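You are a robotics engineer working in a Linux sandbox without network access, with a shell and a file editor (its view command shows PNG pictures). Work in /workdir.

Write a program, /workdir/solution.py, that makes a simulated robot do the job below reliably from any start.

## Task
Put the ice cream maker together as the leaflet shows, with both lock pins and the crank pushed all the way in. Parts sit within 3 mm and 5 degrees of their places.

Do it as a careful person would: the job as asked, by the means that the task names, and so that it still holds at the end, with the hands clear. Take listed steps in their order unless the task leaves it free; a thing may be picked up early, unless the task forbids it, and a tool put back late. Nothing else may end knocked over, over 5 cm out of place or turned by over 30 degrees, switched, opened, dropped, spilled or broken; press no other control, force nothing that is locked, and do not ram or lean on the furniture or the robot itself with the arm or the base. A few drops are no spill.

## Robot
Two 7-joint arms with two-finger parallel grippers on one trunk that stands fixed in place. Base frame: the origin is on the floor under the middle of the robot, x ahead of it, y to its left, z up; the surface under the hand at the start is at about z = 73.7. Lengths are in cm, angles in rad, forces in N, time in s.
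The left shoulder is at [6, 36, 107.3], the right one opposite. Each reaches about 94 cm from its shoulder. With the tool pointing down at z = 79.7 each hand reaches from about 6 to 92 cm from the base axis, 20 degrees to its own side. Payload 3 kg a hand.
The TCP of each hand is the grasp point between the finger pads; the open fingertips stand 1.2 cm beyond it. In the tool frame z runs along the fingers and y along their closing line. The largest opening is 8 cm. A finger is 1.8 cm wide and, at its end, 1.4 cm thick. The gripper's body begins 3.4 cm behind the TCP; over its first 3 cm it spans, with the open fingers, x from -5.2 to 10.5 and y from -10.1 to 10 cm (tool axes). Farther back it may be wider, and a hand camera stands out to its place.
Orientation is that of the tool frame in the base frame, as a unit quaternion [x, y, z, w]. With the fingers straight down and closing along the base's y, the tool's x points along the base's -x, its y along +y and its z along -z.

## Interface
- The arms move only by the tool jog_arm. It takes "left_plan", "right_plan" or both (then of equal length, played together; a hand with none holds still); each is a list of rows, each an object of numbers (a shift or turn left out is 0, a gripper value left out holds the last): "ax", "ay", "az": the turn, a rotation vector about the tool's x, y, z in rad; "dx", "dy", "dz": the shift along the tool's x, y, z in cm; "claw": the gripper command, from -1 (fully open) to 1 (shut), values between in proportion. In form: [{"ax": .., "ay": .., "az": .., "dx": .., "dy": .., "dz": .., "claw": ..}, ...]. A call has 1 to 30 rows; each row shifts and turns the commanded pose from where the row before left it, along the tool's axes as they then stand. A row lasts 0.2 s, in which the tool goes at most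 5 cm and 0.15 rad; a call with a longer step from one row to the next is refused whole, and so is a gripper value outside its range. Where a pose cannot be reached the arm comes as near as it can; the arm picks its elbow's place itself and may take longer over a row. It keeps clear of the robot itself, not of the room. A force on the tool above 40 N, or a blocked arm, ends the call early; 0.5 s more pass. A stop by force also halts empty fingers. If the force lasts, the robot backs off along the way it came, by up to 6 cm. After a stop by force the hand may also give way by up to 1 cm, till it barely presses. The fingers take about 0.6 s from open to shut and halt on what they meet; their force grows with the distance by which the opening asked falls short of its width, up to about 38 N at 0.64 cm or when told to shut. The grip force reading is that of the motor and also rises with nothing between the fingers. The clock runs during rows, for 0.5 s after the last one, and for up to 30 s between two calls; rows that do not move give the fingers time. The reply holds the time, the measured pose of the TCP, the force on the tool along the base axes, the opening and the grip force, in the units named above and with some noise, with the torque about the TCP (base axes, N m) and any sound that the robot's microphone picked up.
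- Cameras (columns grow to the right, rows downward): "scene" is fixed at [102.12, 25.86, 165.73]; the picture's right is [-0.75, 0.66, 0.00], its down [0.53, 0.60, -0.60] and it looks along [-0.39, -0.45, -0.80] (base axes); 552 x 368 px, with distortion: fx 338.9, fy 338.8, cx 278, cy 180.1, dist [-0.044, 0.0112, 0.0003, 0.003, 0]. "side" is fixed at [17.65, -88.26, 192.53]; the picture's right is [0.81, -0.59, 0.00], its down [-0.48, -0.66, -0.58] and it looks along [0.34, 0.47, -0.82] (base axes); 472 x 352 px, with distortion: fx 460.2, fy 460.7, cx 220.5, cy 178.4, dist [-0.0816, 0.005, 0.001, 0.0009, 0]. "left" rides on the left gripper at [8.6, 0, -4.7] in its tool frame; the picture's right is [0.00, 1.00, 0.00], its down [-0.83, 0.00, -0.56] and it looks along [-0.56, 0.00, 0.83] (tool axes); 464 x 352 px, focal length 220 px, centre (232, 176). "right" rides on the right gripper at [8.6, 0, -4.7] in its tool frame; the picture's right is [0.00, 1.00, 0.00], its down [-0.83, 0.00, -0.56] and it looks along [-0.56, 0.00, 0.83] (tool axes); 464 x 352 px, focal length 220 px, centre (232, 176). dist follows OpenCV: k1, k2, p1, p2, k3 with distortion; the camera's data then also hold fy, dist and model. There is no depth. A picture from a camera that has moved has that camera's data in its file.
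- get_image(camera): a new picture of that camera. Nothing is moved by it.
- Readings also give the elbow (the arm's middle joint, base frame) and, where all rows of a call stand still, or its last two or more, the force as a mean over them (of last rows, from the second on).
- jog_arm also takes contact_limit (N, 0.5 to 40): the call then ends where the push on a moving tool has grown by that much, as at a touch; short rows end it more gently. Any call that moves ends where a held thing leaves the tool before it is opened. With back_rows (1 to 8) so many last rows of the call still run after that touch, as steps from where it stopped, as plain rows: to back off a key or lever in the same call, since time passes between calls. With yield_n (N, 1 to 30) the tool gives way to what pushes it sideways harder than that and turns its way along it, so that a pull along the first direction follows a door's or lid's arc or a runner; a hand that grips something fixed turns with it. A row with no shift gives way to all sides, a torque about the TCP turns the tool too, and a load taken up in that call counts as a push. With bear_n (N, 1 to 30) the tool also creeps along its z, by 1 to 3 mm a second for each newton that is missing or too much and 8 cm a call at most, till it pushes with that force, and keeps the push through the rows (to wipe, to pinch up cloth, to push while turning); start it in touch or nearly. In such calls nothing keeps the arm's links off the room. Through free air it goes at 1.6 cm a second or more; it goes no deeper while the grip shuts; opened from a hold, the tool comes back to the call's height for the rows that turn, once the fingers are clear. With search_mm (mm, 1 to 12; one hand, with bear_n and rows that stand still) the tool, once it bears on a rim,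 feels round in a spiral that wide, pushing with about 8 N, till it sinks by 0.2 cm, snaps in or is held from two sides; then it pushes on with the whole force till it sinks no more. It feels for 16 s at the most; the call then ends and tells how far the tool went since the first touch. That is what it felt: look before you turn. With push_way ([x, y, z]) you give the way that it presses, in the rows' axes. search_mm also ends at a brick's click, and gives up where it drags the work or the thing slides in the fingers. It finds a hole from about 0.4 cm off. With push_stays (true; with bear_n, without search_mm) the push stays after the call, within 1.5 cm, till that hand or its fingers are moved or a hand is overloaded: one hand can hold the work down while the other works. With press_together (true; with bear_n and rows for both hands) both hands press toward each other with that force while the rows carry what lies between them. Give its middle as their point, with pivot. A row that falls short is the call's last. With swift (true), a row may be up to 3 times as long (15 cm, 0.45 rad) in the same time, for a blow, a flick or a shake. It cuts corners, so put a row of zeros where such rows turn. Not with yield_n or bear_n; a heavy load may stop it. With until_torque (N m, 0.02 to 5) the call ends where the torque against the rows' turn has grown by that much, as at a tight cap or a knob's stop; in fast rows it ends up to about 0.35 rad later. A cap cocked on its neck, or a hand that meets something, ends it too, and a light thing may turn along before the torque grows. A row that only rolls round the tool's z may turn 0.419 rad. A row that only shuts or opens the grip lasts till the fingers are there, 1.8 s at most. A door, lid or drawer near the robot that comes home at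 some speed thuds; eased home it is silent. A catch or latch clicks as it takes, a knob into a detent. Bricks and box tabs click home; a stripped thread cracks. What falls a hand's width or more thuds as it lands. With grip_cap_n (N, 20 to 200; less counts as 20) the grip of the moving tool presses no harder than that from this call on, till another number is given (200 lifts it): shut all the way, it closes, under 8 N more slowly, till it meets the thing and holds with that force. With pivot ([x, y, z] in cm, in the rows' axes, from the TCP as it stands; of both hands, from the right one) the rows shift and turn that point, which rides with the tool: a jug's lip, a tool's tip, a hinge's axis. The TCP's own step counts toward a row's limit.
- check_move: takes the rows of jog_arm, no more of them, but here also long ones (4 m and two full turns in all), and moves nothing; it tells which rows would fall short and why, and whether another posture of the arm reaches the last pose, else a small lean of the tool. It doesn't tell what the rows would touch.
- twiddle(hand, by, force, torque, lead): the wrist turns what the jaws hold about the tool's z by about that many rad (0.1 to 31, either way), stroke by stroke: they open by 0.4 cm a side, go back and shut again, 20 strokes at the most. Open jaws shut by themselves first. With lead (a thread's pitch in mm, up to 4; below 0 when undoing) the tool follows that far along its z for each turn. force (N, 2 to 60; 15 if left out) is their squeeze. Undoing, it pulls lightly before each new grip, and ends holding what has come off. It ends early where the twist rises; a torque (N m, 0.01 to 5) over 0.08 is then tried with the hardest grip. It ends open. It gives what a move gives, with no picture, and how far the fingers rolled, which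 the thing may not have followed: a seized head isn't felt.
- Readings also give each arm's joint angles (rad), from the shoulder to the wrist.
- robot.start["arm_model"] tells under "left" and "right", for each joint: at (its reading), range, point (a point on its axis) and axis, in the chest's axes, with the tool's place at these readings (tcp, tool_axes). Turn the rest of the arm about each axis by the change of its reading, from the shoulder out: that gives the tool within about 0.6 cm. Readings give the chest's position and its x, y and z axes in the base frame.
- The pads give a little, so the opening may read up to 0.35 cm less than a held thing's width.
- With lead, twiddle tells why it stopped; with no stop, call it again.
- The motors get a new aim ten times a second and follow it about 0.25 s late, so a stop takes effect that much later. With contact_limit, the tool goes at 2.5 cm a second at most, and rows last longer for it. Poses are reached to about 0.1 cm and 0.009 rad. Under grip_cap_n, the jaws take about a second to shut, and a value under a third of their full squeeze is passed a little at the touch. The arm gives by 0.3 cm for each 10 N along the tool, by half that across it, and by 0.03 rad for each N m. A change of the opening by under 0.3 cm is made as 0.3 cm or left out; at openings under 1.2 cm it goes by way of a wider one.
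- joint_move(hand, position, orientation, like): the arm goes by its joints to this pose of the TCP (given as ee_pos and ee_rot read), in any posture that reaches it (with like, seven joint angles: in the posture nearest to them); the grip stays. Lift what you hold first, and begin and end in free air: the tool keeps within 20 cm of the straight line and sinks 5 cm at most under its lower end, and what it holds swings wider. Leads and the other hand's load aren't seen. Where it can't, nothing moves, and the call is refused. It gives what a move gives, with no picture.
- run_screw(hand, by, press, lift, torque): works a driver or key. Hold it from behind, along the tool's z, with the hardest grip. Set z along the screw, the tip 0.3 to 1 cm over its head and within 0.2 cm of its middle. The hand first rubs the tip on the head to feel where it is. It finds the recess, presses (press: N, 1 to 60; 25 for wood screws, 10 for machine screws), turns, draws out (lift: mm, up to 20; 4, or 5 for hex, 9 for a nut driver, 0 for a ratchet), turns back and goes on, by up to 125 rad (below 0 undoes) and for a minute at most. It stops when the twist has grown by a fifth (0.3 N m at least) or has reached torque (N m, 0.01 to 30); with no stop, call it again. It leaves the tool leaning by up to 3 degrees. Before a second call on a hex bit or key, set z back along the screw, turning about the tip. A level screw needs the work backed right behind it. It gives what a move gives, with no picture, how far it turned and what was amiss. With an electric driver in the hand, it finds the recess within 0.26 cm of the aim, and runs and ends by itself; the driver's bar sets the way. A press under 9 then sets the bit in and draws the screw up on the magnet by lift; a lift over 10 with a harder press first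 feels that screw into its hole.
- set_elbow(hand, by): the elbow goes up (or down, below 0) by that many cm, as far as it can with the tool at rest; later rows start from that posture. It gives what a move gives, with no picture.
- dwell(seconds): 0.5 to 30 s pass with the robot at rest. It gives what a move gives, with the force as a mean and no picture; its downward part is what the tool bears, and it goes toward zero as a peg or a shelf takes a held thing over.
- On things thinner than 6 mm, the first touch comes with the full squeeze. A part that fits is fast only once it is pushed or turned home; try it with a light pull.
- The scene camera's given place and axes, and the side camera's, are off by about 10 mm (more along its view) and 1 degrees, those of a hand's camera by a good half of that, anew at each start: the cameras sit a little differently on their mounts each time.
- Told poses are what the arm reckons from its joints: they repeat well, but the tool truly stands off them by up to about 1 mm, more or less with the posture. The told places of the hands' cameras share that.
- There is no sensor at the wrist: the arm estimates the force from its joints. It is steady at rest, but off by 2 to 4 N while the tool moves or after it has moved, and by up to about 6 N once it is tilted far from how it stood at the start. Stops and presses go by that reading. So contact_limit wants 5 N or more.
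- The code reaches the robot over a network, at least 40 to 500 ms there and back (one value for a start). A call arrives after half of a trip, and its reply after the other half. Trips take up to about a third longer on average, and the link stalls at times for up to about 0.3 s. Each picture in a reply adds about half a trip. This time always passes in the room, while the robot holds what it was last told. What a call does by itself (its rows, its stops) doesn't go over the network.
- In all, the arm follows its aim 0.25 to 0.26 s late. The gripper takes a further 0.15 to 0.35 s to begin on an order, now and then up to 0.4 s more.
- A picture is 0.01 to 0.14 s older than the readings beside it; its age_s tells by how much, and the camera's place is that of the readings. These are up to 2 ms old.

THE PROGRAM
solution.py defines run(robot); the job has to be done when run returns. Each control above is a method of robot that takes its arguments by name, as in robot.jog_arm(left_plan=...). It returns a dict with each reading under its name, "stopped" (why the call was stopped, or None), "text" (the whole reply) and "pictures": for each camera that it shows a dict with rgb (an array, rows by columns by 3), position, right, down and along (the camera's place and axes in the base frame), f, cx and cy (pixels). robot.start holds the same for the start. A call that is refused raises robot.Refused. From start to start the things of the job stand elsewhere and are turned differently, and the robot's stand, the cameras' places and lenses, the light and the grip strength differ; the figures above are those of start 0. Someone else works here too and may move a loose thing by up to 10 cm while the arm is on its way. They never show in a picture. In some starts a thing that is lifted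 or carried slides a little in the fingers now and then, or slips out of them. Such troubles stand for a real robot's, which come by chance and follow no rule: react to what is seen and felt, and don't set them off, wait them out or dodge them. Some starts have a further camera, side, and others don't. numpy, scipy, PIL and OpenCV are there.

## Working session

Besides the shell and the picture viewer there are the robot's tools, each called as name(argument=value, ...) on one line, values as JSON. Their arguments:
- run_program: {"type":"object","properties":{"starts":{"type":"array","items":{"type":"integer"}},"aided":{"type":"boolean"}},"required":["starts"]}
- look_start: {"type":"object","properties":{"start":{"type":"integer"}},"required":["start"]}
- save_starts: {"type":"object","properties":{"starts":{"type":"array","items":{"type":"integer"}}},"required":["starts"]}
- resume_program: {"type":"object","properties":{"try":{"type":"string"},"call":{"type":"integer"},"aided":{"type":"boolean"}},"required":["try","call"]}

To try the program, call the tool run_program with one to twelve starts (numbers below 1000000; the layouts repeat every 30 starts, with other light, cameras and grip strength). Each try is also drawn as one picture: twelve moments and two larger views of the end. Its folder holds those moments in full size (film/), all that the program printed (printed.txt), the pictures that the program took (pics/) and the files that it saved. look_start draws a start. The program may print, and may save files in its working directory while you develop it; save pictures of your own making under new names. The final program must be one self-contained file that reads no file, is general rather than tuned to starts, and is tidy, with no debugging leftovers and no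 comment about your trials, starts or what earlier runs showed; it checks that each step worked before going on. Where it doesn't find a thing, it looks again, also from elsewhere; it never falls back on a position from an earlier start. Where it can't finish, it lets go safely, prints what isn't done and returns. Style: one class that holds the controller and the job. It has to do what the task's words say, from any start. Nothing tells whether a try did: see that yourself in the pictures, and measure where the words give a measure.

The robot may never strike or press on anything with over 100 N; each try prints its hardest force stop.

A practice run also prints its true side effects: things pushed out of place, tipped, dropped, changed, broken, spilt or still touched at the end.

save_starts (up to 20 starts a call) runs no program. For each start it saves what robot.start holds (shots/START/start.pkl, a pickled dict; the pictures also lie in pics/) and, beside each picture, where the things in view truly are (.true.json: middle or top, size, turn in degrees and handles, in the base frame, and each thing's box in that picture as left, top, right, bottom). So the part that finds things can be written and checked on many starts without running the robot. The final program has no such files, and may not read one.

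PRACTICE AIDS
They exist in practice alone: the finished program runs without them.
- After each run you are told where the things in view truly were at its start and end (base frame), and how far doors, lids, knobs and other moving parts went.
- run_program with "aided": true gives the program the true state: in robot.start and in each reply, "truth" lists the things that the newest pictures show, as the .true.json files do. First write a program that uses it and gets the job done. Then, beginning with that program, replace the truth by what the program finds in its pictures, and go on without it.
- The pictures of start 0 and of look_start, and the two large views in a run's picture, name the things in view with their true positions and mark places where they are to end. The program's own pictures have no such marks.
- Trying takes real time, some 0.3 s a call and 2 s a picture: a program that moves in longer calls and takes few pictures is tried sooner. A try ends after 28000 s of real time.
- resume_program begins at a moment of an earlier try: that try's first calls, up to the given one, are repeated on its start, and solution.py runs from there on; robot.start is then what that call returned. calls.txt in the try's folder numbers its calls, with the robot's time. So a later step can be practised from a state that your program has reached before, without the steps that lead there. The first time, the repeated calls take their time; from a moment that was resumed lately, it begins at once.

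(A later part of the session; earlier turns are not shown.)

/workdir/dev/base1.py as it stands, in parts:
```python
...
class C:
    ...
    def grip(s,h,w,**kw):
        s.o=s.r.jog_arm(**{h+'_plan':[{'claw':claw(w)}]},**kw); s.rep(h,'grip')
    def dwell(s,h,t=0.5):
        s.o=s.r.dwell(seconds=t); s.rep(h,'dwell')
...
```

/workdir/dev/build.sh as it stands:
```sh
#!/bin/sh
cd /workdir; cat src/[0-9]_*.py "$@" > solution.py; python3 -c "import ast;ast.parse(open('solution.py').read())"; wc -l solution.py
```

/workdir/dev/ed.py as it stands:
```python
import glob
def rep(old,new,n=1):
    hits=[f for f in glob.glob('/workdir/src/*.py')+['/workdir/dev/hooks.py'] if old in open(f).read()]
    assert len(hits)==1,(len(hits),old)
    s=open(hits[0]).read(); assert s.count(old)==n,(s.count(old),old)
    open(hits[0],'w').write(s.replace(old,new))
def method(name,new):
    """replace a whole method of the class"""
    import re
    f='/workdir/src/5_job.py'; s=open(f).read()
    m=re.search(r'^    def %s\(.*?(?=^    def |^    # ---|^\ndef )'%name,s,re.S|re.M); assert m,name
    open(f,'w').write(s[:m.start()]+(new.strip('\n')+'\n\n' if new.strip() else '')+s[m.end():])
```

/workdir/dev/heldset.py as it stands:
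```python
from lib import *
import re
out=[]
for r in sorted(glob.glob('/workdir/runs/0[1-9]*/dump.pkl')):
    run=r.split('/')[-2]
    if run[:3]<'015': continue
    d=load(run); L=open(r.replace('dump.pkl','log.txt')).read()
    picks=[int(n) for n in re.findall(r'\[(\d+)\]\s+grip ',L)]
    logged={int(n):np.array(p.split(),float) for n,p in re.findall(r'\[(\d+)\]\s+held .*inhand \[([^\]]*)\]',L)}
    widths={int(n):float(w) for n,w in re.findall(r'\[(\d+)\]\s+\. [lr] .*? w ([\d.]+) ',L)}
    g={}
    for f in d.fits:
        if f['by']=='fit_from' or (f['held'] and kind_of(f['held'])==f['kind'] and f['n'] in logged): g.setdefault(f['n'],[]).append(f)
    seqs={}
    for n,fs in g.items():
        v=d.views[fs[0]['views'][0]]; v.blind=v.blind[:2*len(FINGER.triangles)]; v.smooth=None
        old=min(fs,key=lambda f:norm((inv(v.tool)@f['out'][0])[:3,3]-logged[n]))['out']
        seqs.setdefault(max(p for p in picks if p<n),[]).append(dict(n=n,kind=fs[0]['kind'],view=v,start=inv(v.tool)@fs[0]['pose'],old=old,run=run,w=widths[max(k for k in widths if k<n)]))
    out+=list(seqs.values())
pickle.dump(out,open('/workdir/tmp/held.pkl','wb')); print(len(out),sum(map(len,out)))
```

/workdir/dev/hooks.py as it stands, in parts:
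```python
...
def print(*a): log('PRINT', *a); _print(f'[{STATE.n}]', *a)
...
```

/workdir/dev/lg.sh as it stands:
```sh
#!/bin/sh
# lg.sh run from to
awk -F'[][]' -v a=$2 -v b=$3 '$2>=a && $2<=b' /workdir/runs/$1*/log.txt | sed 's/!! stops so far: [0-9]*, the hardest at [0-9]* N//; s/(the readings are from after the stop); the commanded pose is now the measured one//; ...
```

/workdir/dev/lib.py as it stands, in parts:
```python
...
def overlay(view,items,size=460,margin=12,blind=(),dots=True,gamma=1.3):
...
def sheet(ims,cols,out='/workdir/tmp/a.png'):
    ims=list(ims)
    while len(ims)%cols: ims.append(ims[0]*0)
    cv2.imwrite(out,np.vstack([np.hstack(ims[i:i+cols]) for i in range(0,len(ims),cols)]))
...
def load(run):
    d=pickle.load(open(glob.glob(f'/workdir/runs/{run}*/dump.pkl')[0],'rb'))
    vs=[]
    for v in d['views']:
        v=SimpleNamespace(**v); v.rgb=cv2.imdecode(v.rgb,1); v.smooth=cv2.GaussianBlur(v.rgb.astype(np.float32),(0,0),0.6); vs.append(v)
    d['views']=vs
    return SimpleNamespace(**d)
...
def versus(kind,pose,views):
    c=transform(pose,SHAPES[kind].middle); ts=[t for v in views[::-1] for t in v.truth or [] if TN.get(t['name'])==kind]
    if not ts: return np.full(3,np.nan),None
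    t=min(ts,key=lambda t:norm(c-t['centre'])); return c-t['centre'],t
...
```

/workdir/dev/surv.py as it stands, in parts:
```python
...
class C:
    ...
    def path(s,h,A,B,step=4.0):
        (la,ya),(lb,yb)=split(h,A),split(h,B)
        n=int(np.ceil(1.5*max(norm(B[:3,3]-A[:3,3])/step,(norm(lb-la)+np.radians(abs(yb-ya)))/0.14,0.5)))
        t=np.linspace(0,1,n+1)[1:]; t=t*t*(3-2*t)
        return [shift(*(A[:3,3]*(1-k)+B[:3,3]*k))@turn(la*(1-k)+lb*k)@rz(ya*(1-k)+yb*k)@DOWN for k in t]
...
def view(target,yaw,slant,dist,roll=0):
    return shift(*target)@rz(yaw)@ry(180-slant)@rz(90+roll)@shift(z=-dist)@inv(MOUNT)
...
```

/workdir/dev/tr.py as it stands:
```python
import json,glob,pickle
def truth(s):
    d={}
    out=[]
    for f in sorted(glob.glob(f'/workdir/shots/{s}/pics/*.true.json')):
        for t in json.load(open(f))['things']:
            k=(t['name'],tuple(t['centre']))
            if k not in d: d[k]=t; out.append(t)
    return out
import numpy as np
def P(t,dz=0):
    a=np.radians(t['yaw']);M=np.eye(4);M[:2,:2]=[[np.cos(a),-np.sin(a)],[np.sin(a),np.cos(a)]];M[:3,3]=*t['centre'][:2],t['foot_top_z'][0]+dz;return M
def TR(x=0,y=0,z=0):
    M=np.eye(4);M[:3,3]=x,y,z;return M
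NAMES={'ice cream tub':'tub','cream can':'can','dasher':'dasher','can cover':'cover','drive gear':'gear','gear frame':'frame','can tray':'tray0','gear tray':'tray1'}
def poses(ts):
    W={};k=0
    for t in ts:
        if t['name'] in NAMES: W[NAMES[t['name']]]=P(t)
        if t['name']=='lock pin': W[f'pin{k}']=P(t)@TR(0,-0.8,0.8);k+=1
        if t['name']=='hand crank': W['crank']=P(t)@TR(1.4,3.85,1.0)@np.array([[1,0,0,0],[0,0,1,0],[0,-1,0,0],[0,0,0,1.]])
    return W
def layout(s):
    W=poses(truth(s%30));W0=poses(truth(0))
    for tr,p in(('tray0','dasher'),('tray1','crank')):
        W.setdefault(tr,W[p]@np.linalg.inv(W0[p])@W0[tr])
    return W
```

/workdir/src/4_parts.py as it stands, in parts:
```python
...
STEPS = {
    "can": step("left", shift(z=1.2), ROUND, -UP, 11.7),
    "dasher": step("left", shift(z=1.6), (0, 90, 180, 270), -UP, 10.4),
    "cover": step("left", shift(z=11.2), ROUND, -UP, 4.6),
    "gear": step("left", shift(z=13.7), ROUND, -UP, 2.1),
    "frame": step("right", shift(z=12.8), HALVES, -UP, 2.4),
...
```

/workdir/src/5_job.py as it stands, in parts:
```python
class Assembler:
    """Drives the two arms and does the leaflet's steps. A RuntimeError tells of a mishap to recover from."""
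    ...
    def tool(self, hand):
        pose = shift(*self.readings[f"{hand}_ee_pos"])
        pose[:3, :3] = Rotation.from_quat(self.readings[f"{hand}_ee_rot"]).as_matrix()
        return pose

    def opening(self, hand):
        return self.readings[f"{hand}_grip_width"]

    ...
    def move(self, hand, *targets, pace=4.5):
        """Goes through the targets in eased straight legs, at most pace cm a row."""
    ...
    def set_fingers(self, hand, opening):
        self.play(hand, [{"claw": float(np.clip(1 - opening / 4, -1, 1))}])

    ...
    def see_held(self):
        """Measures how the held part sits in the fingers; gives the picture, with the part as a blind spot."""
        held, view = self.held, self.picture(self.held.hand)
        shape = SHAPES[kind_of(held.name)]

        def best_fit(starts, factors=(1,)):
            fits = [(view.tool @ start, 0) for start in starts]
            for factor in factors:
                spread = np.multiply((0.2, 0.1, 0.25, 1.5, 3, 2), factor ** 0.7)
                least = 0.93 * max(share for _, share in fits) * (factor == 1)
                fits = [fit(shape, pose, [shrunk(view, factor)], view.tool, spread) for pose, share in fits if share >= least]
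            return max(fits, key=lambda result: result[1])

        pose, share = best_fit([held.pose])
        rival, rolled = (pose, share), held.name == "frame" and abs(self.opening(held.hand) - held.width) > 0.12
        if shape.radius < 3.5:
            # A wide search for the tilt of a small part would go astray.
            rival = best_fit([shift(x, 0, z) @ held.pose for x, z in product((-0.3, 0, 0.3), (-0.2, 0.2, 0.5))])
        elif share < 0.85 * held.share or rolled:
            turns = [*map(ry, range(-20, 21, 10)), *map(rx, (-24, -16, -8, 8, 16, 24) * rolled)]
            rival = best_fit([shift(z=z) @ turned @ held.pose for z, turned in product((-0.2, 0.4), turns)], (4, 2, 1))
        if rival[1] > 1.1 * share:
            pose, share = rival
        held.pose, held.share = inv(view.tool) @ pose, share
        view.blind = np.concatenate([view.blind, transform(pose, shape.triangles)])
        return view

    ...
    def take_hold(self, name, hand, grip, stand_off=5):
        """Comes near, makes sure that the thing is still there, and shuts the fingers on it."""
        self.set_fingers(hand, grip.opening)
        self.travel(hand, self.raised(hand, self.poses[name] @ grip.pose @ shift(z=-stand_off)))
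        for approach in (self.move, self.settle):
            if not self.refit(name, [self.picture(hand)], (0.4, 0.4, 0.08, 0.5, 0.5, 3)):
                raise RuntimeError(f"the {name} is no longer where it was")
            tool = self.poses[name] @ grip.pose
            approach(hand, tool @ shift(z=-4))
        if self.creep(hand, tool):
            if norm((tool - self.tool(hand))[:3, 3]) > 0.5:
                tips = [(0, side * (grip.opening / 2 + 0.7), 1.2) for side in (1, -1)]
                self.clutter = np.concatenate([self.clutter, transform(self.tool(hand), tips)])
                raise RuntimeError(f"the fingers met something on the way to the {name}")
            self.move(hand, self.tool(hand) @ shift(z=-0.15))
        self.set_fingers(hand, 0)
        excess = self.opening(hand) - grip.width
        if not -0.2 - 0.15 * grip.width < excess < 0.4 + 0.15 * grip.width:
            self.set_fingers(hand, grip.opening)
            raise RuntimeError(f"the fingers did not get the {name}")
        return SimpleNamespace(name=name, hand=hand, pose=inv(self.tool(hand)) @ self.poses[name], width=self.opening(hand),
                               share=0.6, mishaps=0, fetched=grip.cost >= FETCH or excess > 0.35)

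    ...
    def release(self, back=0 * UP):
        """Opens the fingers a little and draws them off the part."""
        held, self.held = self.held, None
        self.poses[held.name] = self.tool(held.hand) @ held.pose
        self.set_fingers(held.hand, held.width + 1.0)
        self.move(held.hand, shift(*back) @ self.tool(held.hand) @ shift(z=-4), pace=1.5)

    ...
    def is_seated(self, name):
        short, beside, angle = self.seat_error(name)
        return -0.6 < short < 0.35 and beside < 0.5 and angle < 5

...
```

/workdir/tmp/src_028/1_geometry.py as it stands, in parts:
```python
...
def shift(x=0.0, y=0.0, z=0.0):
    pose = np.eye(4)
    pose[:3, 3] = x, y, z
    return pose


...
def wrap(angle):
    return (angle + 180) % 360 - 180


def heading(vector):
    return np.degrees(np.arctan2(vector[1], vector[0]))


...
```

```bash
cd /workdir; cat > tmp/e.py <<'E'
import sys,re; sys.path.insert(0,'dev')
from ed import *
rep('''abs(self.opening(held.hand) - held.width) > 0.12''','''abs(self.opening(held.hand) - held.gap) > 0.12''')
rep('''        held.pose, held.share = inv(view.tool) @ pose, share
''','''        held.pose, held.share, held.gap = inv(view.tool) @ pose, share, self.opening(held.hand)
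''')
rep("share=0.6, mishaps=0,","gap=grip.width, share=0.6, mishaps=0,")
E
python3 tmp/e.py; for r in runs/0[12]*/log.txt; do grep -B1 -E "PRINT.*(slipped|left the)" $r | grep -v "^--" | sed "s|^|${r:5:12} |; s/  */ /g" | cut -c1-250; done | tail -60
```

```text
014_start149 [308] . r pick>move 3 t 539.9 [65.79 -3.05 96.84] F [-0. 1. -1.] w 0.0 20.6 !! stopped in row 3 (right hand): the held thing left the tool; the commanded pose is now the measured one
014_start149 [308] PRINT pin 1: the pin 1 slipped out of the fingers
014_start152 [174] . l pick>move 8 t 317.9 [85.74 3.8 88.13] F [-2. -1. -0.] w 0.0 21.4 !! stopped in row 5 (left hand): the held thing left the tool; the commanded pose is now the measured one
014_start152 [174] PRINT gear: the gear slipped out of the fingers
014_start157 [241] . r pick>move 8 t 432.8 [ 61.41 -11.09 90.95] F [-1. -2. -0.] w 0.0 22.9 !! stopped in row 5 (right hand): the held thing left the tool; the commanded pose is now the measured one
014_start157 [241] PRINT pin 1: the pin 1 slipped out of the fingers
015_start183 [83] . l pick>move 8 t 197.4 [74.11 26.71 98.15] F [-0. 2. 0.] w 0.0 21.8 !! stopped in row 5 (left hand): the held thing left the tool; the commanded pose is now the measured one
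015_start183 [83] PRINT can: the can slipped out of the fingers
015_start185 [314] . r push_in>push_home>feel 26 t 664.6 [52.82 32.03 87.52] F [-1. -1. 0.] w 0.48 32.7 {'contact_limit': 12} Fo [ 0. 0. -0.] [59.24, 34.61, 88.28] !! stopped in row 11 (right hand): the force on the tool changed by as much as was ask
015_start185 [314] PRINT pin 2: the pin 2 slipped out of the fingers
015_start187 [256] . r pick>move 5 t 492.1 [ 61.4 -10.92 79.47] F [-0. -0. -3.] w 0.0 18.3 !! stopped in row 5 (right hand): the held thing left the tool; the commanded pose is now the measured one
015_start187 [256] PRINT pin 1: the pin 1 slipped out of the fingers
016_start183 [106] . l lower_in>settle>move 1 t 234.5 [64.11 -6.88 88.63] F [-2. 0. -1.] w 0.0 21.8 !! stopped in row 1 (left hand): the held thing left the tool; the commanded pose is now the measured one
016_start183 [106] PRINT can: the can slipped out of the fingers
017_start197 [171] . l lower_in>aim>aim>move 3 t 390.3 [71.94 8.97 98.74] F [-1. 1. -2.] w 0.0 28.3 !! stopped in row 3 (left hand): the held thing left the tool; the commanded pose is now the measured one
017_start197 [171] PRINT cover: the cover slipped out of the fingers
020_start191 [533] . r locate>look_at>park>travel>move 8 t 1099.5 [73.21 -7.87 96.76] F [-2. -0. 2.] w 0.0 28.4 !! stopped in row 3 (right hand): the held thing left the tool; the commanded pose is now the measured one
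020_start191 [533] PRINT crank: the crank slipped out of the fingers
020_start191 [718] . l arrange_tub>slide_tub 30 t 1515.5 [68.11 17.69 90.02] F [-1. 2. -3.] w 1.57 37.6 !! stopped in row 12 (left hand): the held thing left the tool; the commanded pose is now the measured one
020_start191 [718] PRINT crank: the left arm was stopped: stopped in row 12 (left hand): the held thing left the tool; the commanded pose is now the measured one
020_start191 [727] . l locate>look_at>travel>move 10 t 1542.0 [ 55.91 49.18 106.51] F [ 3. 0. -3.] w 0.0 26.3 !! heard: thud | stopped in row 7 (left hand): the held thing left the tool; the commanded pose is now the measured one
020_start191 [727] PRINT crank: the left arm was stopped: stopped in row 7 (left hand): the held thing left the tool; the commanded pose is now the measured one
024_start193 [167] . l pick>move 8 t 373.4 [82.01 37.06 97.59] F [-0. 1. -1.] w 0.0 24.7 j -0.1 !! heard: thud | stopped in row 7 (left hand): the held thing left the tool; the commanded pose is now the measured one
024_start193 [167] PRINT cover: the cover slipped out of the fingers
024_start193 [190] . l pick>move 8 t 414.8 [82.07 37.05 95.15] F [ 1. 0. -1.] w 0.0 27.5 j -0.1 !! heard: thud | stopped in row 6 (left hand): the held thing left the tool; the commanded pose is now the measured one
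024_start193 [190] PRINT cover: the cover slipped out of the fingers
027_start226 [100] . l pick>move 8 t 222.1 [58.21 39.73 96.81] F [-0. -0. 0.] w 0.0 29.6 j 0.4 !! stopped in row 4 (left hand): the held thing left the tool; the commanded pose is now the measured one
027_start226 [100] PRINT dasher: the dasher slipped out of the fingers
027_start227 [209] . l pick>move 5 t 395.9 [81.68 37.19 79.33] F [ 0. -0. 0.] w 3.04 0.0 j -0.0 !! stopped in row 5 (left hand): the held thing left the tool; the commanded pose is now the measured one
027_start227 [209] PRINT gear: the left arm was stopped: stopped in row 5 (left hand): the held thing left the tool; the commanded pose is now the measured one
027_start227 [210] . l work>recover>move 14 t 399.2 [81.64 37.11 97.19] F [-1. -1. -2.] w 0.0 28.6 j -0.1 
027_start227 [210] PRINT gear: the gear slipped out of the fingers
027_start232 [190] . l pick>move 5 t 415.6 [88.51 15.7 78.53] F [-0. 0. 1.] w 3.15 0.0 j 0.5 !! stopped in row 5 (left hand): the held thing left the tool; the commanded pose is now the measured one
027_start232 [190] PRINT gear: the left arm was stopped: stopped in row 5 (left hand): the held thing left the tool; the commanded pose is now the measured one
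027_start232 [191] . l work>recover>move 14 t 419.2 [88.46 15.75 96.46] F [ 0. -0. -0.] w 0.0 20.9 j 0.6 
027_start232 [191] PRINT gear: the gear slipped out of the fingers
027_start234 [186] . l pick>move 5 t 375.0 [85.92 32.65 78.88] F [ 2. 1. -3.] w 0.03 0.1 j 0.1 !! stopped in row 5 (left hand): the held thing left the tool; the commanded pose is now the measured one
027_start234 [186] PRINT gear: the gear slipped out of the fingers
```

```bash
cd /workdir; cat > tmp/e.py <<'E'
import sys,re; sys.path.insert(0,'dev')
from ed import *
rep('''        held = self.held
        if held and self.opening(held.hand) < 0.15:''','''        held, self.readings = self.held, self.robot.dwell(seconds=1)
        if held and self.opening(held.hand) < 0.15:''')
rep("return -0.6 < short < 0.35 and","return -0.6 < short < (0.35 if STEPS[name].braces else 0.45) and")
E
python3 tmp/e.py; cat > dev/drop.py <<'E'

# practice of the recoveries: lets go of some parts once, just after lifting them
_pick = Assembler.pick; DROPPED = set()
def pick(s, name):
    _pick(s, name)
    dice = np.random.default_rng(int(s.readings['clock'] * 10))
    if name not in DROPPED and dice.random() < 0.5:
        DROPPED.add(name); h = s.held.hand; z = dice.uniform(0, 10); print(f'TESTDROP {name} {21 - z:.0f}')
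        s.move(h, shift(z=-z) @ s.tool(h)); s.set_fingers(h, s.held.width + 1); s.set_fingers(h, 0)
    DROPPED.add(name)
Assembler.pick = pick
E
sh dev/build.sh dev/hooks.py dev/drop.py
```

```text
1546 solution.py
```

run_program(starts=[240,241,242,243,244,246,247,248], aided=true)

```text
start 240: the program ran to its end; ended at 1402 s after 709 calls; force stops 0; side effects: icecream frame was dropped, not set down; icecream can was dropped, not set down; icecream dasher was dropped, not set down; picture: runs/032_start240/film.png
truly, at the start (base frame, cm): ice cream tub middle [75.4, -29.1, 82.1], turned -2.0 degrees; cream can middle [75.6, 16.8, 80.5], turned 10.0 degrees; dasher middle [67.9, 4.5, 82.2], turned -121.0 degrees; can cover middle [88.8, 5.6, 76.3], turned 10.0 degrees; drive gear middle [80.3, -3.0, 75.7], turned -121.0 degrees; gear frame middle [70.5, -55.3, 78.0], turned -88.0 degrees; lock pin middle [53.1, -47.4, 75.9], turned -88.0 degrees; lock pin middle [53.3, -53.4, 75.9], turned -88.0 degrees; hand crank middle [58.3, -58.0, 76.1], turned -88.0 degrees; gear tray middle [62.1, -55.6, 75.2], turned -88.0 degrees
truly, at the end (base frame, cm): ice cream tub middle [59.8, -11.9, 82.1], turned -30.0 degrees; cream can middle [59.7, -11.9, 81.1], turned 41.0 degrees; dasher middle [59.7, -11.9, 83.2], turned -120.0 degrees; can cover middle [59.8, -11.9, 86.9], turned 9.0 degrees; drive gear middle [59.8, -12.0, 88.8], turned 174.0 degrees; gear frame middle [59.7, -11.8, 90.2], turned -30.0 degrees; lock pin middle [52.2, -8.9, 88.4], turned 149.0 degrees; lock pin middle [66.3, -16.6, 88.4], turned -30.0 degrees; hand crank middle [68.0, -16.5, 87.8], turned -29.0 degrees
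[106] TESTDROP can 14
[109] can: the can slipped out of the fingers
[175] TESTDROP dasher 16
[178] dasher: the dasher slipped out of the fingers
[317] TESTDROP frame 16
[320] frame: the frame slipped out of the fingers
[407] TESTDROP pin 1 21
[410] pin 1: the pin 1 slipped out of the fingers
[524] TESTDROP pin 2 17
[527] pin 2: the pin 2 slipped out of the fingers
cpu 215 pics 183 done 8 MB 391

start 241: the program ran to its end; ended at 713 s after 383 calls; force stops 0; side effects: none; picture: runs/032_start241/film.png
truly, at the start (base frame, cm): ice cream tub middle [81.3, 16.5, 80.8], turned -102.0 degrees; cream can middle [61.5, 46.9, 79.2], turned -76.0 degrees; dasher middle [64.1, 34.6, 80.9], turned -76.0 degrees; can cover middle [73.0, 50.0, 75.0], turned 125.0 degrees; drive gear middle [78.1, 38.2, 74.4], turned -76.0 degrees; gear frame middle [90.8, -12.4, 76.7], turned -71.0 degrees; lock pin middle [71.8, -9.9, 74.6], turned -71.0 degrees; lock pin middle [73.7, -15.6, 74.6], turned -71.0 degrees; hand crank middle [79.8, -18.6, 74.8], turned -71.0 degrees; can tray middle [69.8, 42.8, 74.6], turned -76.0 degrees; gear tray middle [82.7, -15.2, 73.9], turned -71.0 degrees
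truly, at the end (base frame, cm): ice cream tub middle [67.4, 11.4, 80.8], turned -50.0 degrees; cream can middle [67.4, 11.5, 79.8], turned -93.0 degrees; dasher middle [67.4, 11.5, 81.9], turned -141.0 degrees; can cover middle [67.5, 11.5, 85.6], turned 102.0 degrees; drive gear middle [67.5, 11.3, 87.5], turned -97.0 degrees; gear frame middle [101.3, -9.3, 75.2], turned -86.0 degrees; lock pin middle [71.8, -9.9, 74.6], turned -71.0 degrees; lock pin middle [73.7, -15.6, 74.6], turned -71.0 degrees; hand crank middle [79.8, -18.6, 74.8], turned -71.0 degrees
[81] can: the can is no longer where it was
[109] TESTDROP can 20
[112] can: the can slipped out of the fingers
[280] TESTDROP frame 15
[283] frame: the frame slipped out of the fingers
[302] frame: no hand can get at the frame
[315] frame: no hand can get at the frame
[328] frame: no hand can get at the frame
[341] frame: no hand can get at the frame
[354] frame: no hand can get at the frame
[367] frame: no hand can get at the frame
[380] frame: no hand can get at the frame
[380] Stopped: the frame could not be fitted. Not done: frame, pin 1, pin 2, crank
cpu 116 pics 116 done 4 MB 397

start 242: the program ran to its end; ended at 1342 s after 721 calls; force stops 0; side effects: icecream crank was dropped, not set down; icecream can was dropped, not set down; icecream gear was dropped, not set down; icecream dasher was dropped, not set down; icecream frame was dropped, not set down; picture: runs/032_start242/film.png
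truly, at the start (base frame, cm): ice cream tub middle [76.1, -14.1, 81.5], turned -180.0 degrees; cream can middle [72.7, 19.9, 79.9], turned 171.0 degrees; dasher middle [72.0, 8.3, 81.6], turned -108.0 degrees; can cover middle [89.5, 15.3, 75.8], turned -108.0 degrees; drive gear middle [85.8, 3.9, 75.1], turned -108.0 degrees; gear frame middle [73.7, -48.9, 77.4], turned 63.0 degrees; lock pin middle [57.6, -34.0, 75.3], turned -104.0 degrees; lock pin middle [56.2, -39.8, 75.3], turned -104.0 degrees; hand crank middle [59.7, -45.6, 75.5], turned -104.0 degrees; gear tray middle [64.0, -44.3, 74.7], turned -104.0 degrees
truly, at the end (base frame, cm): ice cream tub middle [63.7, -7.0, 81.5], turned -35.0 degrees; cream can middle [63.8, -7.0, 80.5], turned -164.0 degrees; dasher middle [63.7, -7.0, 82.6], turned -125.0 degrees; can cover middle [63.7, -7.0, 86.4], turned 127.0 degrees; drive gear middle [63.7, -7.1, 88.2], turned -53.0 degrees; gear frame middle [63.7, -7.0, 89.6], turned -35.0 degrees; lock pin middle [56.6, -3.1, 87.9], turned 147.0 degrees; lock pin middle [69.9, -12.4, 87.9], turned -36.0 degrees; hand crank middle [71.5, -12.5, 87.2], turned -35.0 degrees
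[69] TESTDROP can 15
[72] can: the can slipped out of the fingers
[136] TESTDROP dasher 15
[139] dasher: the dasher slipped out of the fingers
[234] TESTDROP gear 11
[237] gear: the gear slipped out of the fingers
[299] TESTDROP frame 18
[302] frame: the frame slipped out of the fingers
[343] frame: the frame does not go in
[363] frame: the frame does not go in
[490] TESTDROP pin 2 16
[493] pin 2: the pin 2 slipped out of the fingers
[610] TESTDROP crank 17
[613] crank: the crank slipped out of the fingers
cpu 207 pics 182 done 8 MB 397

start 243: the program ran to its end; ended at 1287 s after 636 calls; force stops 0; side effects: icecream can was dropped, not set down; icecream crank was dropped, not set down; icecream frame was dropped, not set down; picture: runs/032_start243/film.png
truly, at the start (base frame, cm): ice cream tub middle [79.1, -10.1, 82.4], turned 63.0 degrees; cream can middle [77.7, 28.5, 80.8], turned -97.0 degrees; dasher middle [75.6, 16.2, 82.5], turned -97.0 degrees; can cover middle [88.2, 25.0, 76.6], turned 173.0 degrees; drive gear middle [90.0, 14.4, 76.0], turned -97.0 degrees; gear frame middle [76.6, -48.9, 78.0], turned 94.0 degrees; lock pin middle [64.4, -27.2, 76.2], turned -104.0 degrees; lock pin middle [62.9, -33.1, 76.2], turned -104.0 degrees; hand crank middle [66.5, -38.9, 76.4], turned -104.0 degrees; gear tray middle [70.8, -37.6, 75.5], turned -104.0 degrees; can tray middle [83.9, 21.7, 76.2], turned -97.0 degrees
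truly, at the end (base frame, cm): ice cream tub middle [67.2, -6.6, 82.4], turned -61.0 degrees; cream can middle [67.3, -6.7, 81.4], turned -86.0 degrees; dasher middle [67.3, -6.7, 83.5], turned -151.0 degrees; can cover middle [67.3, -6.7, 87.2], turned 23.0 degrees; drive gear middle [67.2, -6.7, 89.1], turned -97.0 degrees; gear frame middle [67.2, -6.6, 90.5], turned -61.0 degrees; lock pin middle [70.3, -14.1, 88.7], turned 119.0 degrees; lock pin middle [62.4, 0.0, 88.7], turned -60.0 degrees; hand crank middle [71.8, -14.9, 88.1], turned -61.0 degrees
[85] TESTDROP can 16
[88] can: the can slipped out of the fingers
[255] TESTDROP frame 20
[258] frame: the frame slipped out of the fingers
[321] pin 1: the pin 1 slipped out of the fingers
[352] TESTDROP pin 1 18
[355] pin 1: the pin 1 slipped out of the fingers
[507] TESTDROP crank 14
[510] crank: the crank slipped out of the fingers
[537] crank: the crank slipped out of the fingers
cpu 222 pics 168 done 8 MB 396

start 244: the program ran to its end; ended at 1210 s after 554 calls; force stops 0; side effects: icecream frame was dropped, not set down; icecream dasher was dropped, not set down; icecream lid was dropped, not set down; picture: runs/032_start244/film.png
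truly, at the start (base frame, cm): ice cream tub middle [81.5, 12.7, 81.6], turned -9.0 degrees; cream can middle [70.2, 49.3, 80.0], turned 122.0 degrees; dasher middle [70.0, 38.2, 81.7], turned -106.0 degrees; can cover middle [82.8, 46.7, 75.9], turned 65.0 degrees; drive gear middle [84.0, 34.2, 75.2], turned -106.0 degrees; gear frame middle [86.0, -21.6, 77.5], turned -116.0 degrees; lock pin middle [69.1, -7.7, 75.4], turned -97.0 degrees; lock pin middle [68.4, -13.6, 75.4], turned -97.0 degrees; hand crank middle [72.7, -19.0, 75.6], turned -97.0 degrees; gear tray middle [76.8, -17.1, 74.8], turned -97.0 degrees
truly, at the end (base frame, cm): ice cream tub middle [66.9, 10.2, 81.6], turned -49.0 degrees; cream can middle [66.9, 10.1, 80.6], turned 103.0 degrees; dasher middle [66.9, 10.1, 82.7], turned -138.0 degrees; can cover middle [66.9, 10.1, 86.5], turned 23.0 degrees; drive gear middle [67.0, 10.0, 88.3], turned 174.0 degrees; gear frame middle [66.9, 10.2, 89.7], turned -49.0 degrees; lock pin middle [71.5, 3.5, 88.0], turned -50.0 degrees; lock pin middle [61.0, 15.7, 88.0], turned -48.0 degrees; hand crank middle [73.1, 3.1, 87.3], turned -49.0 degrees
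[39] can: the tub is no longer where it was
[142] TESTDROP dasher 20
[145] dasher: the dasher slipped out of the fingers
[208] TESTDROP cover 14
[211] cover: the cover slipped out of the fingers
[307] TESTDROP frame 13
[310] frame: the frame slipped out of the fingers
cpu 183 pics 147 done 8 MB 399

start 246: the program ran to its end; ended at 971 s after 508 calls; force stops 0; side effects: none; picture: runs/032_start246/film.png
truly, at the start (base frame, cm): ice cream tub middle [76.8, 13.8, 80.8], turned -116.0 degrees; cream can middle [63.6, 43.9, 79.2], turned 123.0 degrees; dasher middle [67.2, 34.9, 80.9], turned -70.0 degrees; can cover middle [72.9, 51.7, 75.0], turned -77.0 degrees; drive gear middle [80.8, 39.9, 74.4], turned -70.0 degrees; gear frame middle [83.5, -23.1, 76.7], turned 71.0 degrees; lock pin middle [66.7, -11.1, 74.6], turned -92.0 degrees; lock pin middle [66.4, -17.1, 74.6], turned -92.0 degrees; hand crank middle [71.1, -22.1, 74.8], turned -92.0 degrees; can tray middle [72.0, 43.6, 74.6], turned -70.0 degrees; gear tray middle [75.0, -19.9, 73.9], turned -92.0 degrees
truly, at the end (base frame, cm): ice cream tub middle [62.8, 9.8, 80.8], turned -56.0 degrees; cream can middle [62.7, 9.8, 79.8], turned 130.0 degrees; dasher middle [62.8, 9.8, 81.9], turned -56.0 degrees; can cover middle [62.8, 9.9, 85.6], turned -43.0 degrees; drive gear middle [62.8, 9.8, 87.5], turned -65.0 degrees; gear frame middle [62.8, 9.9, 88.9], turned -56.0 degrees; lock pin middle [66.5, 2.6, 87.2], turned -57.0 degrees; lock pin middle [57.6, 16.1, 87.2], turned -57.0 degrees; hand crank middle [68.1, 2.0, 86.5], turned -56.0 degrees
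[102] TESTDROP dasher 12
[105] dasher: the dasher slipped out of the fingers
[321] TESTDROP pin 2 14
[324] pin 2: the pin 2 slipped out of the fingers
cpu 174 pics 132 done 8 MB 394

start 247: the program ran to its end; ended at 1018 s after 518 calls; force stops 0; side effects: icecream gear was dropped, not set down; icecream lid was dropped, not set down; icecream dasher was dropped, not set down; icecream frame was dropped, not set down; picture: runs/032_start247/film.png
truly, at the start (base frame, cm): ice cream tub middle [79.8, 14.1, 81.9], turned -42.0 degrees; cream can middle [65.2, 48.8, 80.3], turned 55.0 degrees; dasher middle [68.9, 35.9, 82.0], turned -82.0 degrees; can cover middle [83.5, 49.4, 76.1], turned -46.0 degrees; drive gear middle [83.2, 37.9, 75.5], turned -82.0 degrees; gear frame middle [81.5, -18.9, 77.8], turned -61.0 degrees; lock pin middle [63.6, -10.7, 75.7], turned -82.0 degrees; lock pin middle [64.4, -16.6, 75.7], turned -82.0 degrees; hand crank middle [69.9, -20.7, 75.9], turned -82.0 degrees; gear tray middle [73.4, -17.9, 75.0], turned -82.0 degrees; can tray middle [75.4, 43.4, 75.7], turned -82.0 degrees
truly, at the end (base frame, cm): ice cream tub middle [63.7, 11.6, 81.9], turned -38.0 degrees; cream can middle [63.8, 11.6, 80.9], turned 49.0 degrees; dasher middle [63.8, 11.6, 83.0], turned -130.0 degrees; can cover middle [63.8, 11.6, 86.7], turned -142.0 degrees; drive gear middle [63.7, 11.6, 88.6], turned -178.0 degrees; gear frame middle [63.7, 11.7, 90.0], turned -38.0 degrees; lock pin middle [69.5, 6.0, 88.3], turned -38.0 degrees; lock pin middle [56.8, 16.0, 88.3], turned -38.0 degrees; hand crank middle [71.1, 5.9, 87.5], turned -38.0 degrees
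[108] TESTDROP dasher 21
[111] dasher: the dasher slipped out of the fingers
[170] TESTDROP cover 17
[173] cover: the cover slipped out of the fingers
[229] TESTDROP gear 20
[232] gear: the gear slipped out of the fingers
[292] TESTDROP frame 19
[295] frame: the frame slipped out of the fingers
cpu 182 pics 140 done 8 MB 401

start 248: the program ran to its end; ended at 1062 s after 528 calls; force stops 0; side effects: icecream dasher was dropped, not set down; icecream gear was dropped, not set down; icecream lid was dropped, not set down; icecream frame was dropped, not set down; picture: runs/032_start248/film.png
truly, at the start (base frame, cm): ice cream tub middle [77.0, 20.2, 81.1], turned 69.0 degrees; cream can middle [63.7, 57.5, 79.5], turned -97.0 degrees; dasher middle [61.6, 45.1, 81.2], turned -97.0 degrees; can cover middle [80.0, 55.4, 75.4], turned 31.0 degrees; drive gear middle [76.0, 43.3, 74.7], turned -97.0 degrees; gear frame middle [83.3, -11.9, 77.0], turned -92.0 degrees; lock pin middle [66.4, -2.9, 74.9], turned -92.0 degrees; lock pin middle [66.2, -8.9, 74.9], turned -92.0 degrees; hand crank middle [70.9, -13.8, 75.1], turned -92.0 degrees; gear tray middle [74.8, -11.6, 74.3], turned -92.0 degrees
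truly, at the end (base frame, cm): ice cream tub middle [62.9, 16.8, 81.1], turned -44.0 degrees; cream can middle [62.9, 16.8, 80.1], turned -78.0 degrees; dasher middle [62.8, 16.8, 82.2], turned -134.0 degrees; can cover middle [62.9, 16.8, 86.0], turned -40.0 degrees; drive gear middle [62.9, 16.7, 87.8], turned -83.0 degrees; gear frame middle [62.9, 16.9, 89.2], turned -44.0 degrees; lock pin middle [68.0, 10.5, 87.5], turned -44.0 degrees; lock pin middle [56.4, 21.8, 87.5], turned -44.0 degrees; hand crank middle [69.7, 10.2, 86.9], turned -44.0 degrees
[118] TESTDROP dasher 16
[121] dasher: the dasher slipped out of the fingers
[183] TESTDROP cover 16
[186] cover: the cover slipped out of the fingers
[243] TESTDROP gear 19
[246] gear: the gear slipped out of the fingers
[306] TESTDROP frame 15
[309] frame: the frame slipped out of the fingers
cpu 177 pics 142 done 8 MB 391
```

```bash
cd /workdir; sh dev/lg.sh 032_start242 305 425 200 | grep -E "held|feel|creep|release|grip|SETDOWN|INSPECT|PRINT|HAND|refit.*frame|take_hold>set" | head -60; grep -h "INSPECT" runs/032*/log.txt | grep -v True
```

```text
[315] refit FAIL frame n=1 v=2 share 0.09 moved 0.19 err [ 0.14 -0.02 -0.09] yaw -62.8 tilt 0.9/0
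[315] refit ok frame n=32 v=2 share 0.58 moved 0.18 err [ 0.05 0.02 -0.09] yaw -0.5 tilt 1.4/0
[319] refit ok frame n=1 v=2 share 0.59 moved 0.02 err [ 0.03 0.01 -0.09] yaw -0.6 tilt 1.4/0
[320] grip frame right [0. 0. 3.4] lean [ 0. 1. -0.] roll 60 strain 0.1
[321] . r pick>pick>take_hold>set_fingers 1 t 581.0 [ 70.48 -49.79 96.82] F [1. 1. 0.] w 6.53 0.0 j 0.1 
[323] refit ok frame n=1 v=1 share 0.58 moved 0.05 err [ 0.01 0.05 -0.11] yaw -0.2 tilt 1.4/0
[325] refit ok frame n=1 v=1 share 0.50 moved 0.24 err [ 0.05 -0.11 0.02] yaw -0.1 tilt 0.6/0
[326] . r pick>pick>take_hold>settle>move 1 t 588.1 [ 73.69 -49.04 81.9 ] F [0. 1. 1.] w 6.53 0.1 j 0.3 
[327] . r pick>pick>take_hold>creep 15 t 591.7 [ 73.68 -49.08 78.01] F [1. 2. 2.] w 6.53 0.1 j 0.3 {'cl': 7} 
[328] . r pick>pick>take_hold>set_fingers 1 t 593.5 [ 73.68 -49.08 78.01] F [1. 2. 2.] w 4.12 34.1 j 0.3 
[331] held frame n=1 v=1 share 0.61 moved 0.11 err [-0.02 0.04 -0.03] yaw 1.1 tilt 1.0/0 inhand [-0.07 0.04 3.47] short 8.8 askew 1
[334] held frame n=27 v=1 share 0.60 moved 0.03 err [ 0.06 0.1 -0.1 ] yaw 3.0 tilt 2.2/1 inhand [-0.11 0.1 3.56] short 8.0 askew 1
[336] held frame n=1 v=1 share 0.57 moved 0.06 err [ 0.06 0.11 -0.16] yaw 1.6 tilt 0.2/2 inhand [-0.1 0.16 3.58] short 7.8 askew 0
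[338] held frame n=1 v=1 share 0.56 moved 0.09 err [ 0.1 0.05 -0.06] yaw 1.7 tilt 0.5/2 inhand [-0.04 0.1 3.54] short 3.2 askew 0
[342] . r lower_in>feel 19 t 610.1 [63.34 -7.43 92.53] F [1. 1. 1.] w 4.1 33.7 j 0.3 {'cl': 9} !! stopped in row 6 (right hand): the force on the tool changed by as much as was asked; the commanded po
[343] . r lower_in>feel_round 10 t 614.9 [63.4 -7.52 91.35] F [-1. 2. -0.] w 4.1 34.2 j 0.3 {'bear_n': 12, 'search_mm': 5, 'push_way': [0.016759117667636148, 0.015191948267418263, 0.9997441356081274]}
[343] PRINT frame: the frame does not go in
[355] held frame n=28 v=1 share 0.63 moved 0.13 err [ 0.07 0.05 -0.05] yaw 2.2 tilt 4.9/6 inhand [-0.38 0.05 3.54] short 8.1 askew 4
[357] held frame n=1 v=1 share 0.54 moved 0.05 err [ 0.07 0.05 -0.13] yaw 2.4 tilt 0.8/3 inhand [-0.4 0.09 3.55] short 7.8 askew 1
[359] held frame n=1 v=1 share 0.50 moved 0.06 err [ 0.14 0.05 -0.19] yaw 2.0 tilt 0.4/2 inhand [-0.39 0.05 3.59] short 3.2 askew 0
[362] . r lower_in>feel 19 t 650.6 [63.35 -7.46 92.48] F [ 0. 2. -1.] w 4.1 34.5 j 0.3 {'cl': 9} !! stopped in row 7 (right hand): the force on the tool changed by as much as was asked; the commanded 
[363] . r lower_in>feel_round 10 t 654.9 [63.27 -7.56 91.48] F [1. 1. 0.] w 4.1 34.4 j 0.3 {'bear_n': 12, 'search_mm': 5, 'push_way': [-0.061467280240233034, 0.009763214565876715, 0.9980613473635824]}
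[363] PRINT frame: the frame does not go in
[372] SETDOWN
[375] held frame n=27 v=1 share 0.63 moved 0.37 err [ 0.04 0.08 -0.07] yaw 1.7 tilt 6.4/7 inhand [-0.55 -0.15 3.39] short -7.1 askew 6
[379] . r set_down>feel 27 t 698.5 [ 65.99 -32.34 77.73] F [ 0. 1. -0.] w 4.1 33.6 j 0.2 {'cl': 7} !! stopped in row 23 (right hand): the force on the tool changed by as much as was asked; the command
[379] release short -12.32
[380] . r set_down>release>set_fingers 1 t 699.6 [ 66.02 -32.46 77.72] F [0. 2. 2.] w 5.11 0.0 j 0.2 
[381] . r set_down>release>move 4 t 701.0 [ 66.47 -32.85 81.6 ] F [ 1. 1. -2.] w 5.11 0.1 j 0.2 
[393] refit ok frame n=1 v=2 share 0.54 moved 0.37 err [-0.03 0.02 -0.04] yaw -0.5 tilt 1.5/2
[394] grip frame right [0. 0. 3.4] lean [-2. -0. 0.] roll 44 strain 0.0
[395] . r pick>pick>take_hold>set_fingers 1 t 726.5 [ 63.44 -33.65 96.82] F [1. 2. 1.] w 6.5 0.1 j 0.4 
[397] refit ok frame n=1 v=1 share 0.55 moved 0.06 err [-0.07 0.08 -0.05] yaw -0.3 tilt 1.6/2
[399] refit ok frame n=1 v=1 share 0.45 moved 0.07 err [-0.06 0.06 -0.01] yaw -0.8 tilt 2.3/2
[400] . r pick>pick>take_hold>settle>move 1 t 733.1 [ 66.1 -32.08 81.67] F [-0. 2. 0.] w 6.5 0.2 j 0.4 
[401] . r pick>pick>take_hold>settle 1 t 733.9 [ 66.12 -32.19 81.53] F [-1. 2. 1.] w 6.5 0.1 j 0.4 
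[402] . r pick>pick>take_hold>creep 15 t 737.5 [ 66.16 -32.42 77.65] F [0. 3. 2.] w 6.5 0.0 j 0.3 {'cl': 7} 
[403] . r pick>pick>take_hold>set_fingers 1 t 739.1 [ 66.15 -32.42 77.64] F [0. 3. 2.] w 4.1 34.4 j 0.3 
[406] held frame n=26 v=1 share 0.74 moved 0.24 err [ 0.08 0.03 -0. ] yaw -0.7 tilt 2.6/2 inhand [-0.13 -0.14 3.43] short 9.1 askew 3
[409] held frame n=1 v=1 share 0.55 moved 0.01 err [ 0.05 0.05 -0.03] yaw -1.4 tilt 0.1/1 inhand [-0.13 -0.13 3.42] short 7.7 askew 0
[411] held frame n=1 v=1 share 0.54 moved 0.02 err [ 0.07 0.05 -0.02] yaw -1.6 tilt 0.2/1 inhand [-0.11 -0.13 3.43] short 8.0 askew 0
[413] held frame n=1 v=1 share 0.59 moved 0.02 err [ 0.04 0.03 -0.07] yaw -0.9 tilt 0.6/1 inhand [-0.11 -0.14 3.41] short 3.2 askew 1
[418] . r lower_in>feel 19 t 757.5 [63.41 -7.43 90.1 ] F [ 1. -0. -1.] w 4.1 33.9 j 0.6 {'cl': 9} !! stopped in row 18 (right hand): the force on the tool changed by as much as was asked; the commande
[418] release short 0.04
[419] . r lower_in>release>set_fingers 1 t 758.6 [63.42 -7.42 90.12] F [1. 1. 1.] w 5.1 0.1 j 0.6 
[420] . r lower_in>release>move 4 t 760.0 [63.41 -7.42 94.1 ] F [ 0. 1. -1.] w 5.1 0.0 j 0.6 
[424] refit ok frame n=3 v=2 share 0.57 moved 0.18 err [ 0.01 0.04 -0.03] yaw 0.1 tilt 1.8/0
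[424] INSPECT frame True [0.05 0.08 1.84] [-0.09 -0.14 0.05]
[90] INSPECT can False [0.46 0.08 0.32] [-0.01  0.09  0.46]
```

```bash
cd /workdir/dev; python3 heldset.py; cat > fr4.py <<'E'
from lib import *
S=pickle.load(open('/workdir/tmp/held.pkl','rb')); ims=[]
for seq in S:
    s=seq[0]
    if s['kind']!='frame' or s['run']<'027': continue
    g=inv(s['start']); spin=np.degrees(np.arcsin(g[0,1])); out=''
    for x in seq[:4]:
        v=x['view']; tt=versus('frame',x['old'][0],[v])[1]
        if tt: out+=f" | {wrap(heading(x['old'][0][:,0])-tt['yaw']):4.1f} ({wrap(heading((v.tool@s['start'])[:,0])-tt['yaw']):4.1f})"
        if (x['run'],x['n']) in (('032_start242',338),('032_start242',334),('032_start242',411)): v.name=str(x['n']); ims.append(overlay(v,[('frame',x['old'][0])],size=600))
    if len(seq)>2: print(s['run'],s['n'],g[:3,3].round(1),f'spin {spin:.0f} cam{"+" if g[0,0]>0 else "-"}',out)
sheet(ims,3)
E
python3 fr4.py
```

```text
367 1413
027_start215 237 [-0.   0.1  4.1] spin -25 cam+  | -0.6 (-2.2) | -1.1 (-1.5) | -2.0 (-2.4) | -2.0 (-2.4)
027_start223 225 [0.  0.1 4.2] spin 25 cam+  | -0.3 (-0.5) | -0.2 (-0.4) | -0.3 (-0.6) |  0.3 (-0.2)
027_start226 234 [ 0.  -0.   4.2] spin -25 cam+  |  0.8 ( 0.1) | -0.1 (-0.8) | -0.4 (-0.8) |  0.2 (-0.1)
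027_start227 299 [-0.  -0.1  4.2] spin 25 cam-  | -0.2 ( 0.1) |  0.0 (-0.8) |  1.1 (-0.9) |  0.7 (-1.4)
027_start230 239 [ 0.  -1.5  4.3] spin -22 cam+  | -3.4 (-3.9) | -1.2 (-3.6) | -0.9 (-3.7) |  0.6 (-3.1)
027_start231 263 [0.  0.  4.2] spin -25 cam+  | -1.3 (-0.5) | -0.5 (-0.2) | -0.8 (-0.6) | -0.7 (-0.6)
027_start232 253 [ 0.  -0.   4.2] spin -25 cam+  | -0.2 (-0.4) | -1.2 (-0.8) | -1.1 (-0.8) | -0.5 (-0.2)
027_start234 244 [ 0.  -0.   4.2] spin -25 cam+  | -0.2 (-0.3) | -0.1 (-1.4) | -0.4 (-1.5) | -0.7 (-1.4)
028_start229 225 [-0.1  0.1  4.2] spin -25 cam+  | -0.2 (-0.3) | -0.2 (-2.0) | -1.6 (-1.7) | -1.7 (-1.0)
028_start232 226 [ 0.  -0.   4.2] spin -25 cam+  |  0.0 (-0.4) |  0.5 (-1.7) |  0.8 (-0.5) |  0.4 (-0.8)
028_start232 301 [ 0.  -0.   4.1] spin -25 cam+  | -1.5 (-0.2) | -0.8 ( 0.2) | -0.2 ( 0.6) | -0.1 ( 0.6)
028_start235 211 [0.  0.  4.3] spin -25 cam+  | -0.1 (-0.2) | -0.5 (-0.7) | -0.4 (-0.7) | -0.3 (-0.7)
030_start230 204 [ 3.6 -0.3  5. ] spin 0 cam+  | -1.4 (-0.5) | -0.5 ( 0.1) | -0.6 (-0.5) | -0.5 (-0.3)
031_start228 294 [5.3 0.2 3.9] spin -0 cam+  |  0.6 ( 0.6) | -0.4 (-3.1) |  0.2 (178.7) |  0.2 (-160.4)
032_start240 349 [-5.1 -0.6  2.9] spin 0 cam+  |  0.4 ( 0.4) | -0.9 (-0.0) | -0.7 (-173.0) |  0.4 (179.2)
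032_start242 331 [ 0.  -0.   3.5] spin -32 cam-  |  1.1 (-0.1) |  2.3 ( 0.8) |  1.6 ( 0.0) |  1.7 ( 0.1)
032_start242 406 [ 0.1 -0.   3.4] spin -32 cam+  | -0.8 ( 0.2) | -1.4 (-0.5) | -1.6 (-0.4) | -0.9 (-0.0)
032_start243 288 [0.  0.  3.5] spin -20 cam-  |  1.0 (-0.3) |  1.6 ( 0.4) |  1.2 (-0.6) |  2.3 ( 0.4)
032_start244 338 [ 0.  -0.   3.4] spin -32 cam+  |  0.6 (-0.0) | -0.9 (-0.4) | -1.4 (-0.4) | -1.0 (-0.3)
032_start246 234 [0.  0.  3.4] spin -0 cam-  | -0.3 (-0.2) | -0.1 ( 0.1) | -0.3 (-0.3) | -0.5 (-0.4)
032_start247 323 [-0.1  0.   3.4] spin -32 cam-  | -0.7 (-0.5) | -0.4 (-0.5) | -0.2 (-0.6) | -0.1 (-0.6)
032_start248 338 [ 0.  -0.   3.4] spin -32 cam+  |  0.1 ( 0.1) | -0.2 ( 0.4) | -0.8 (-0.0) | -1.2 ( 0.3)
```

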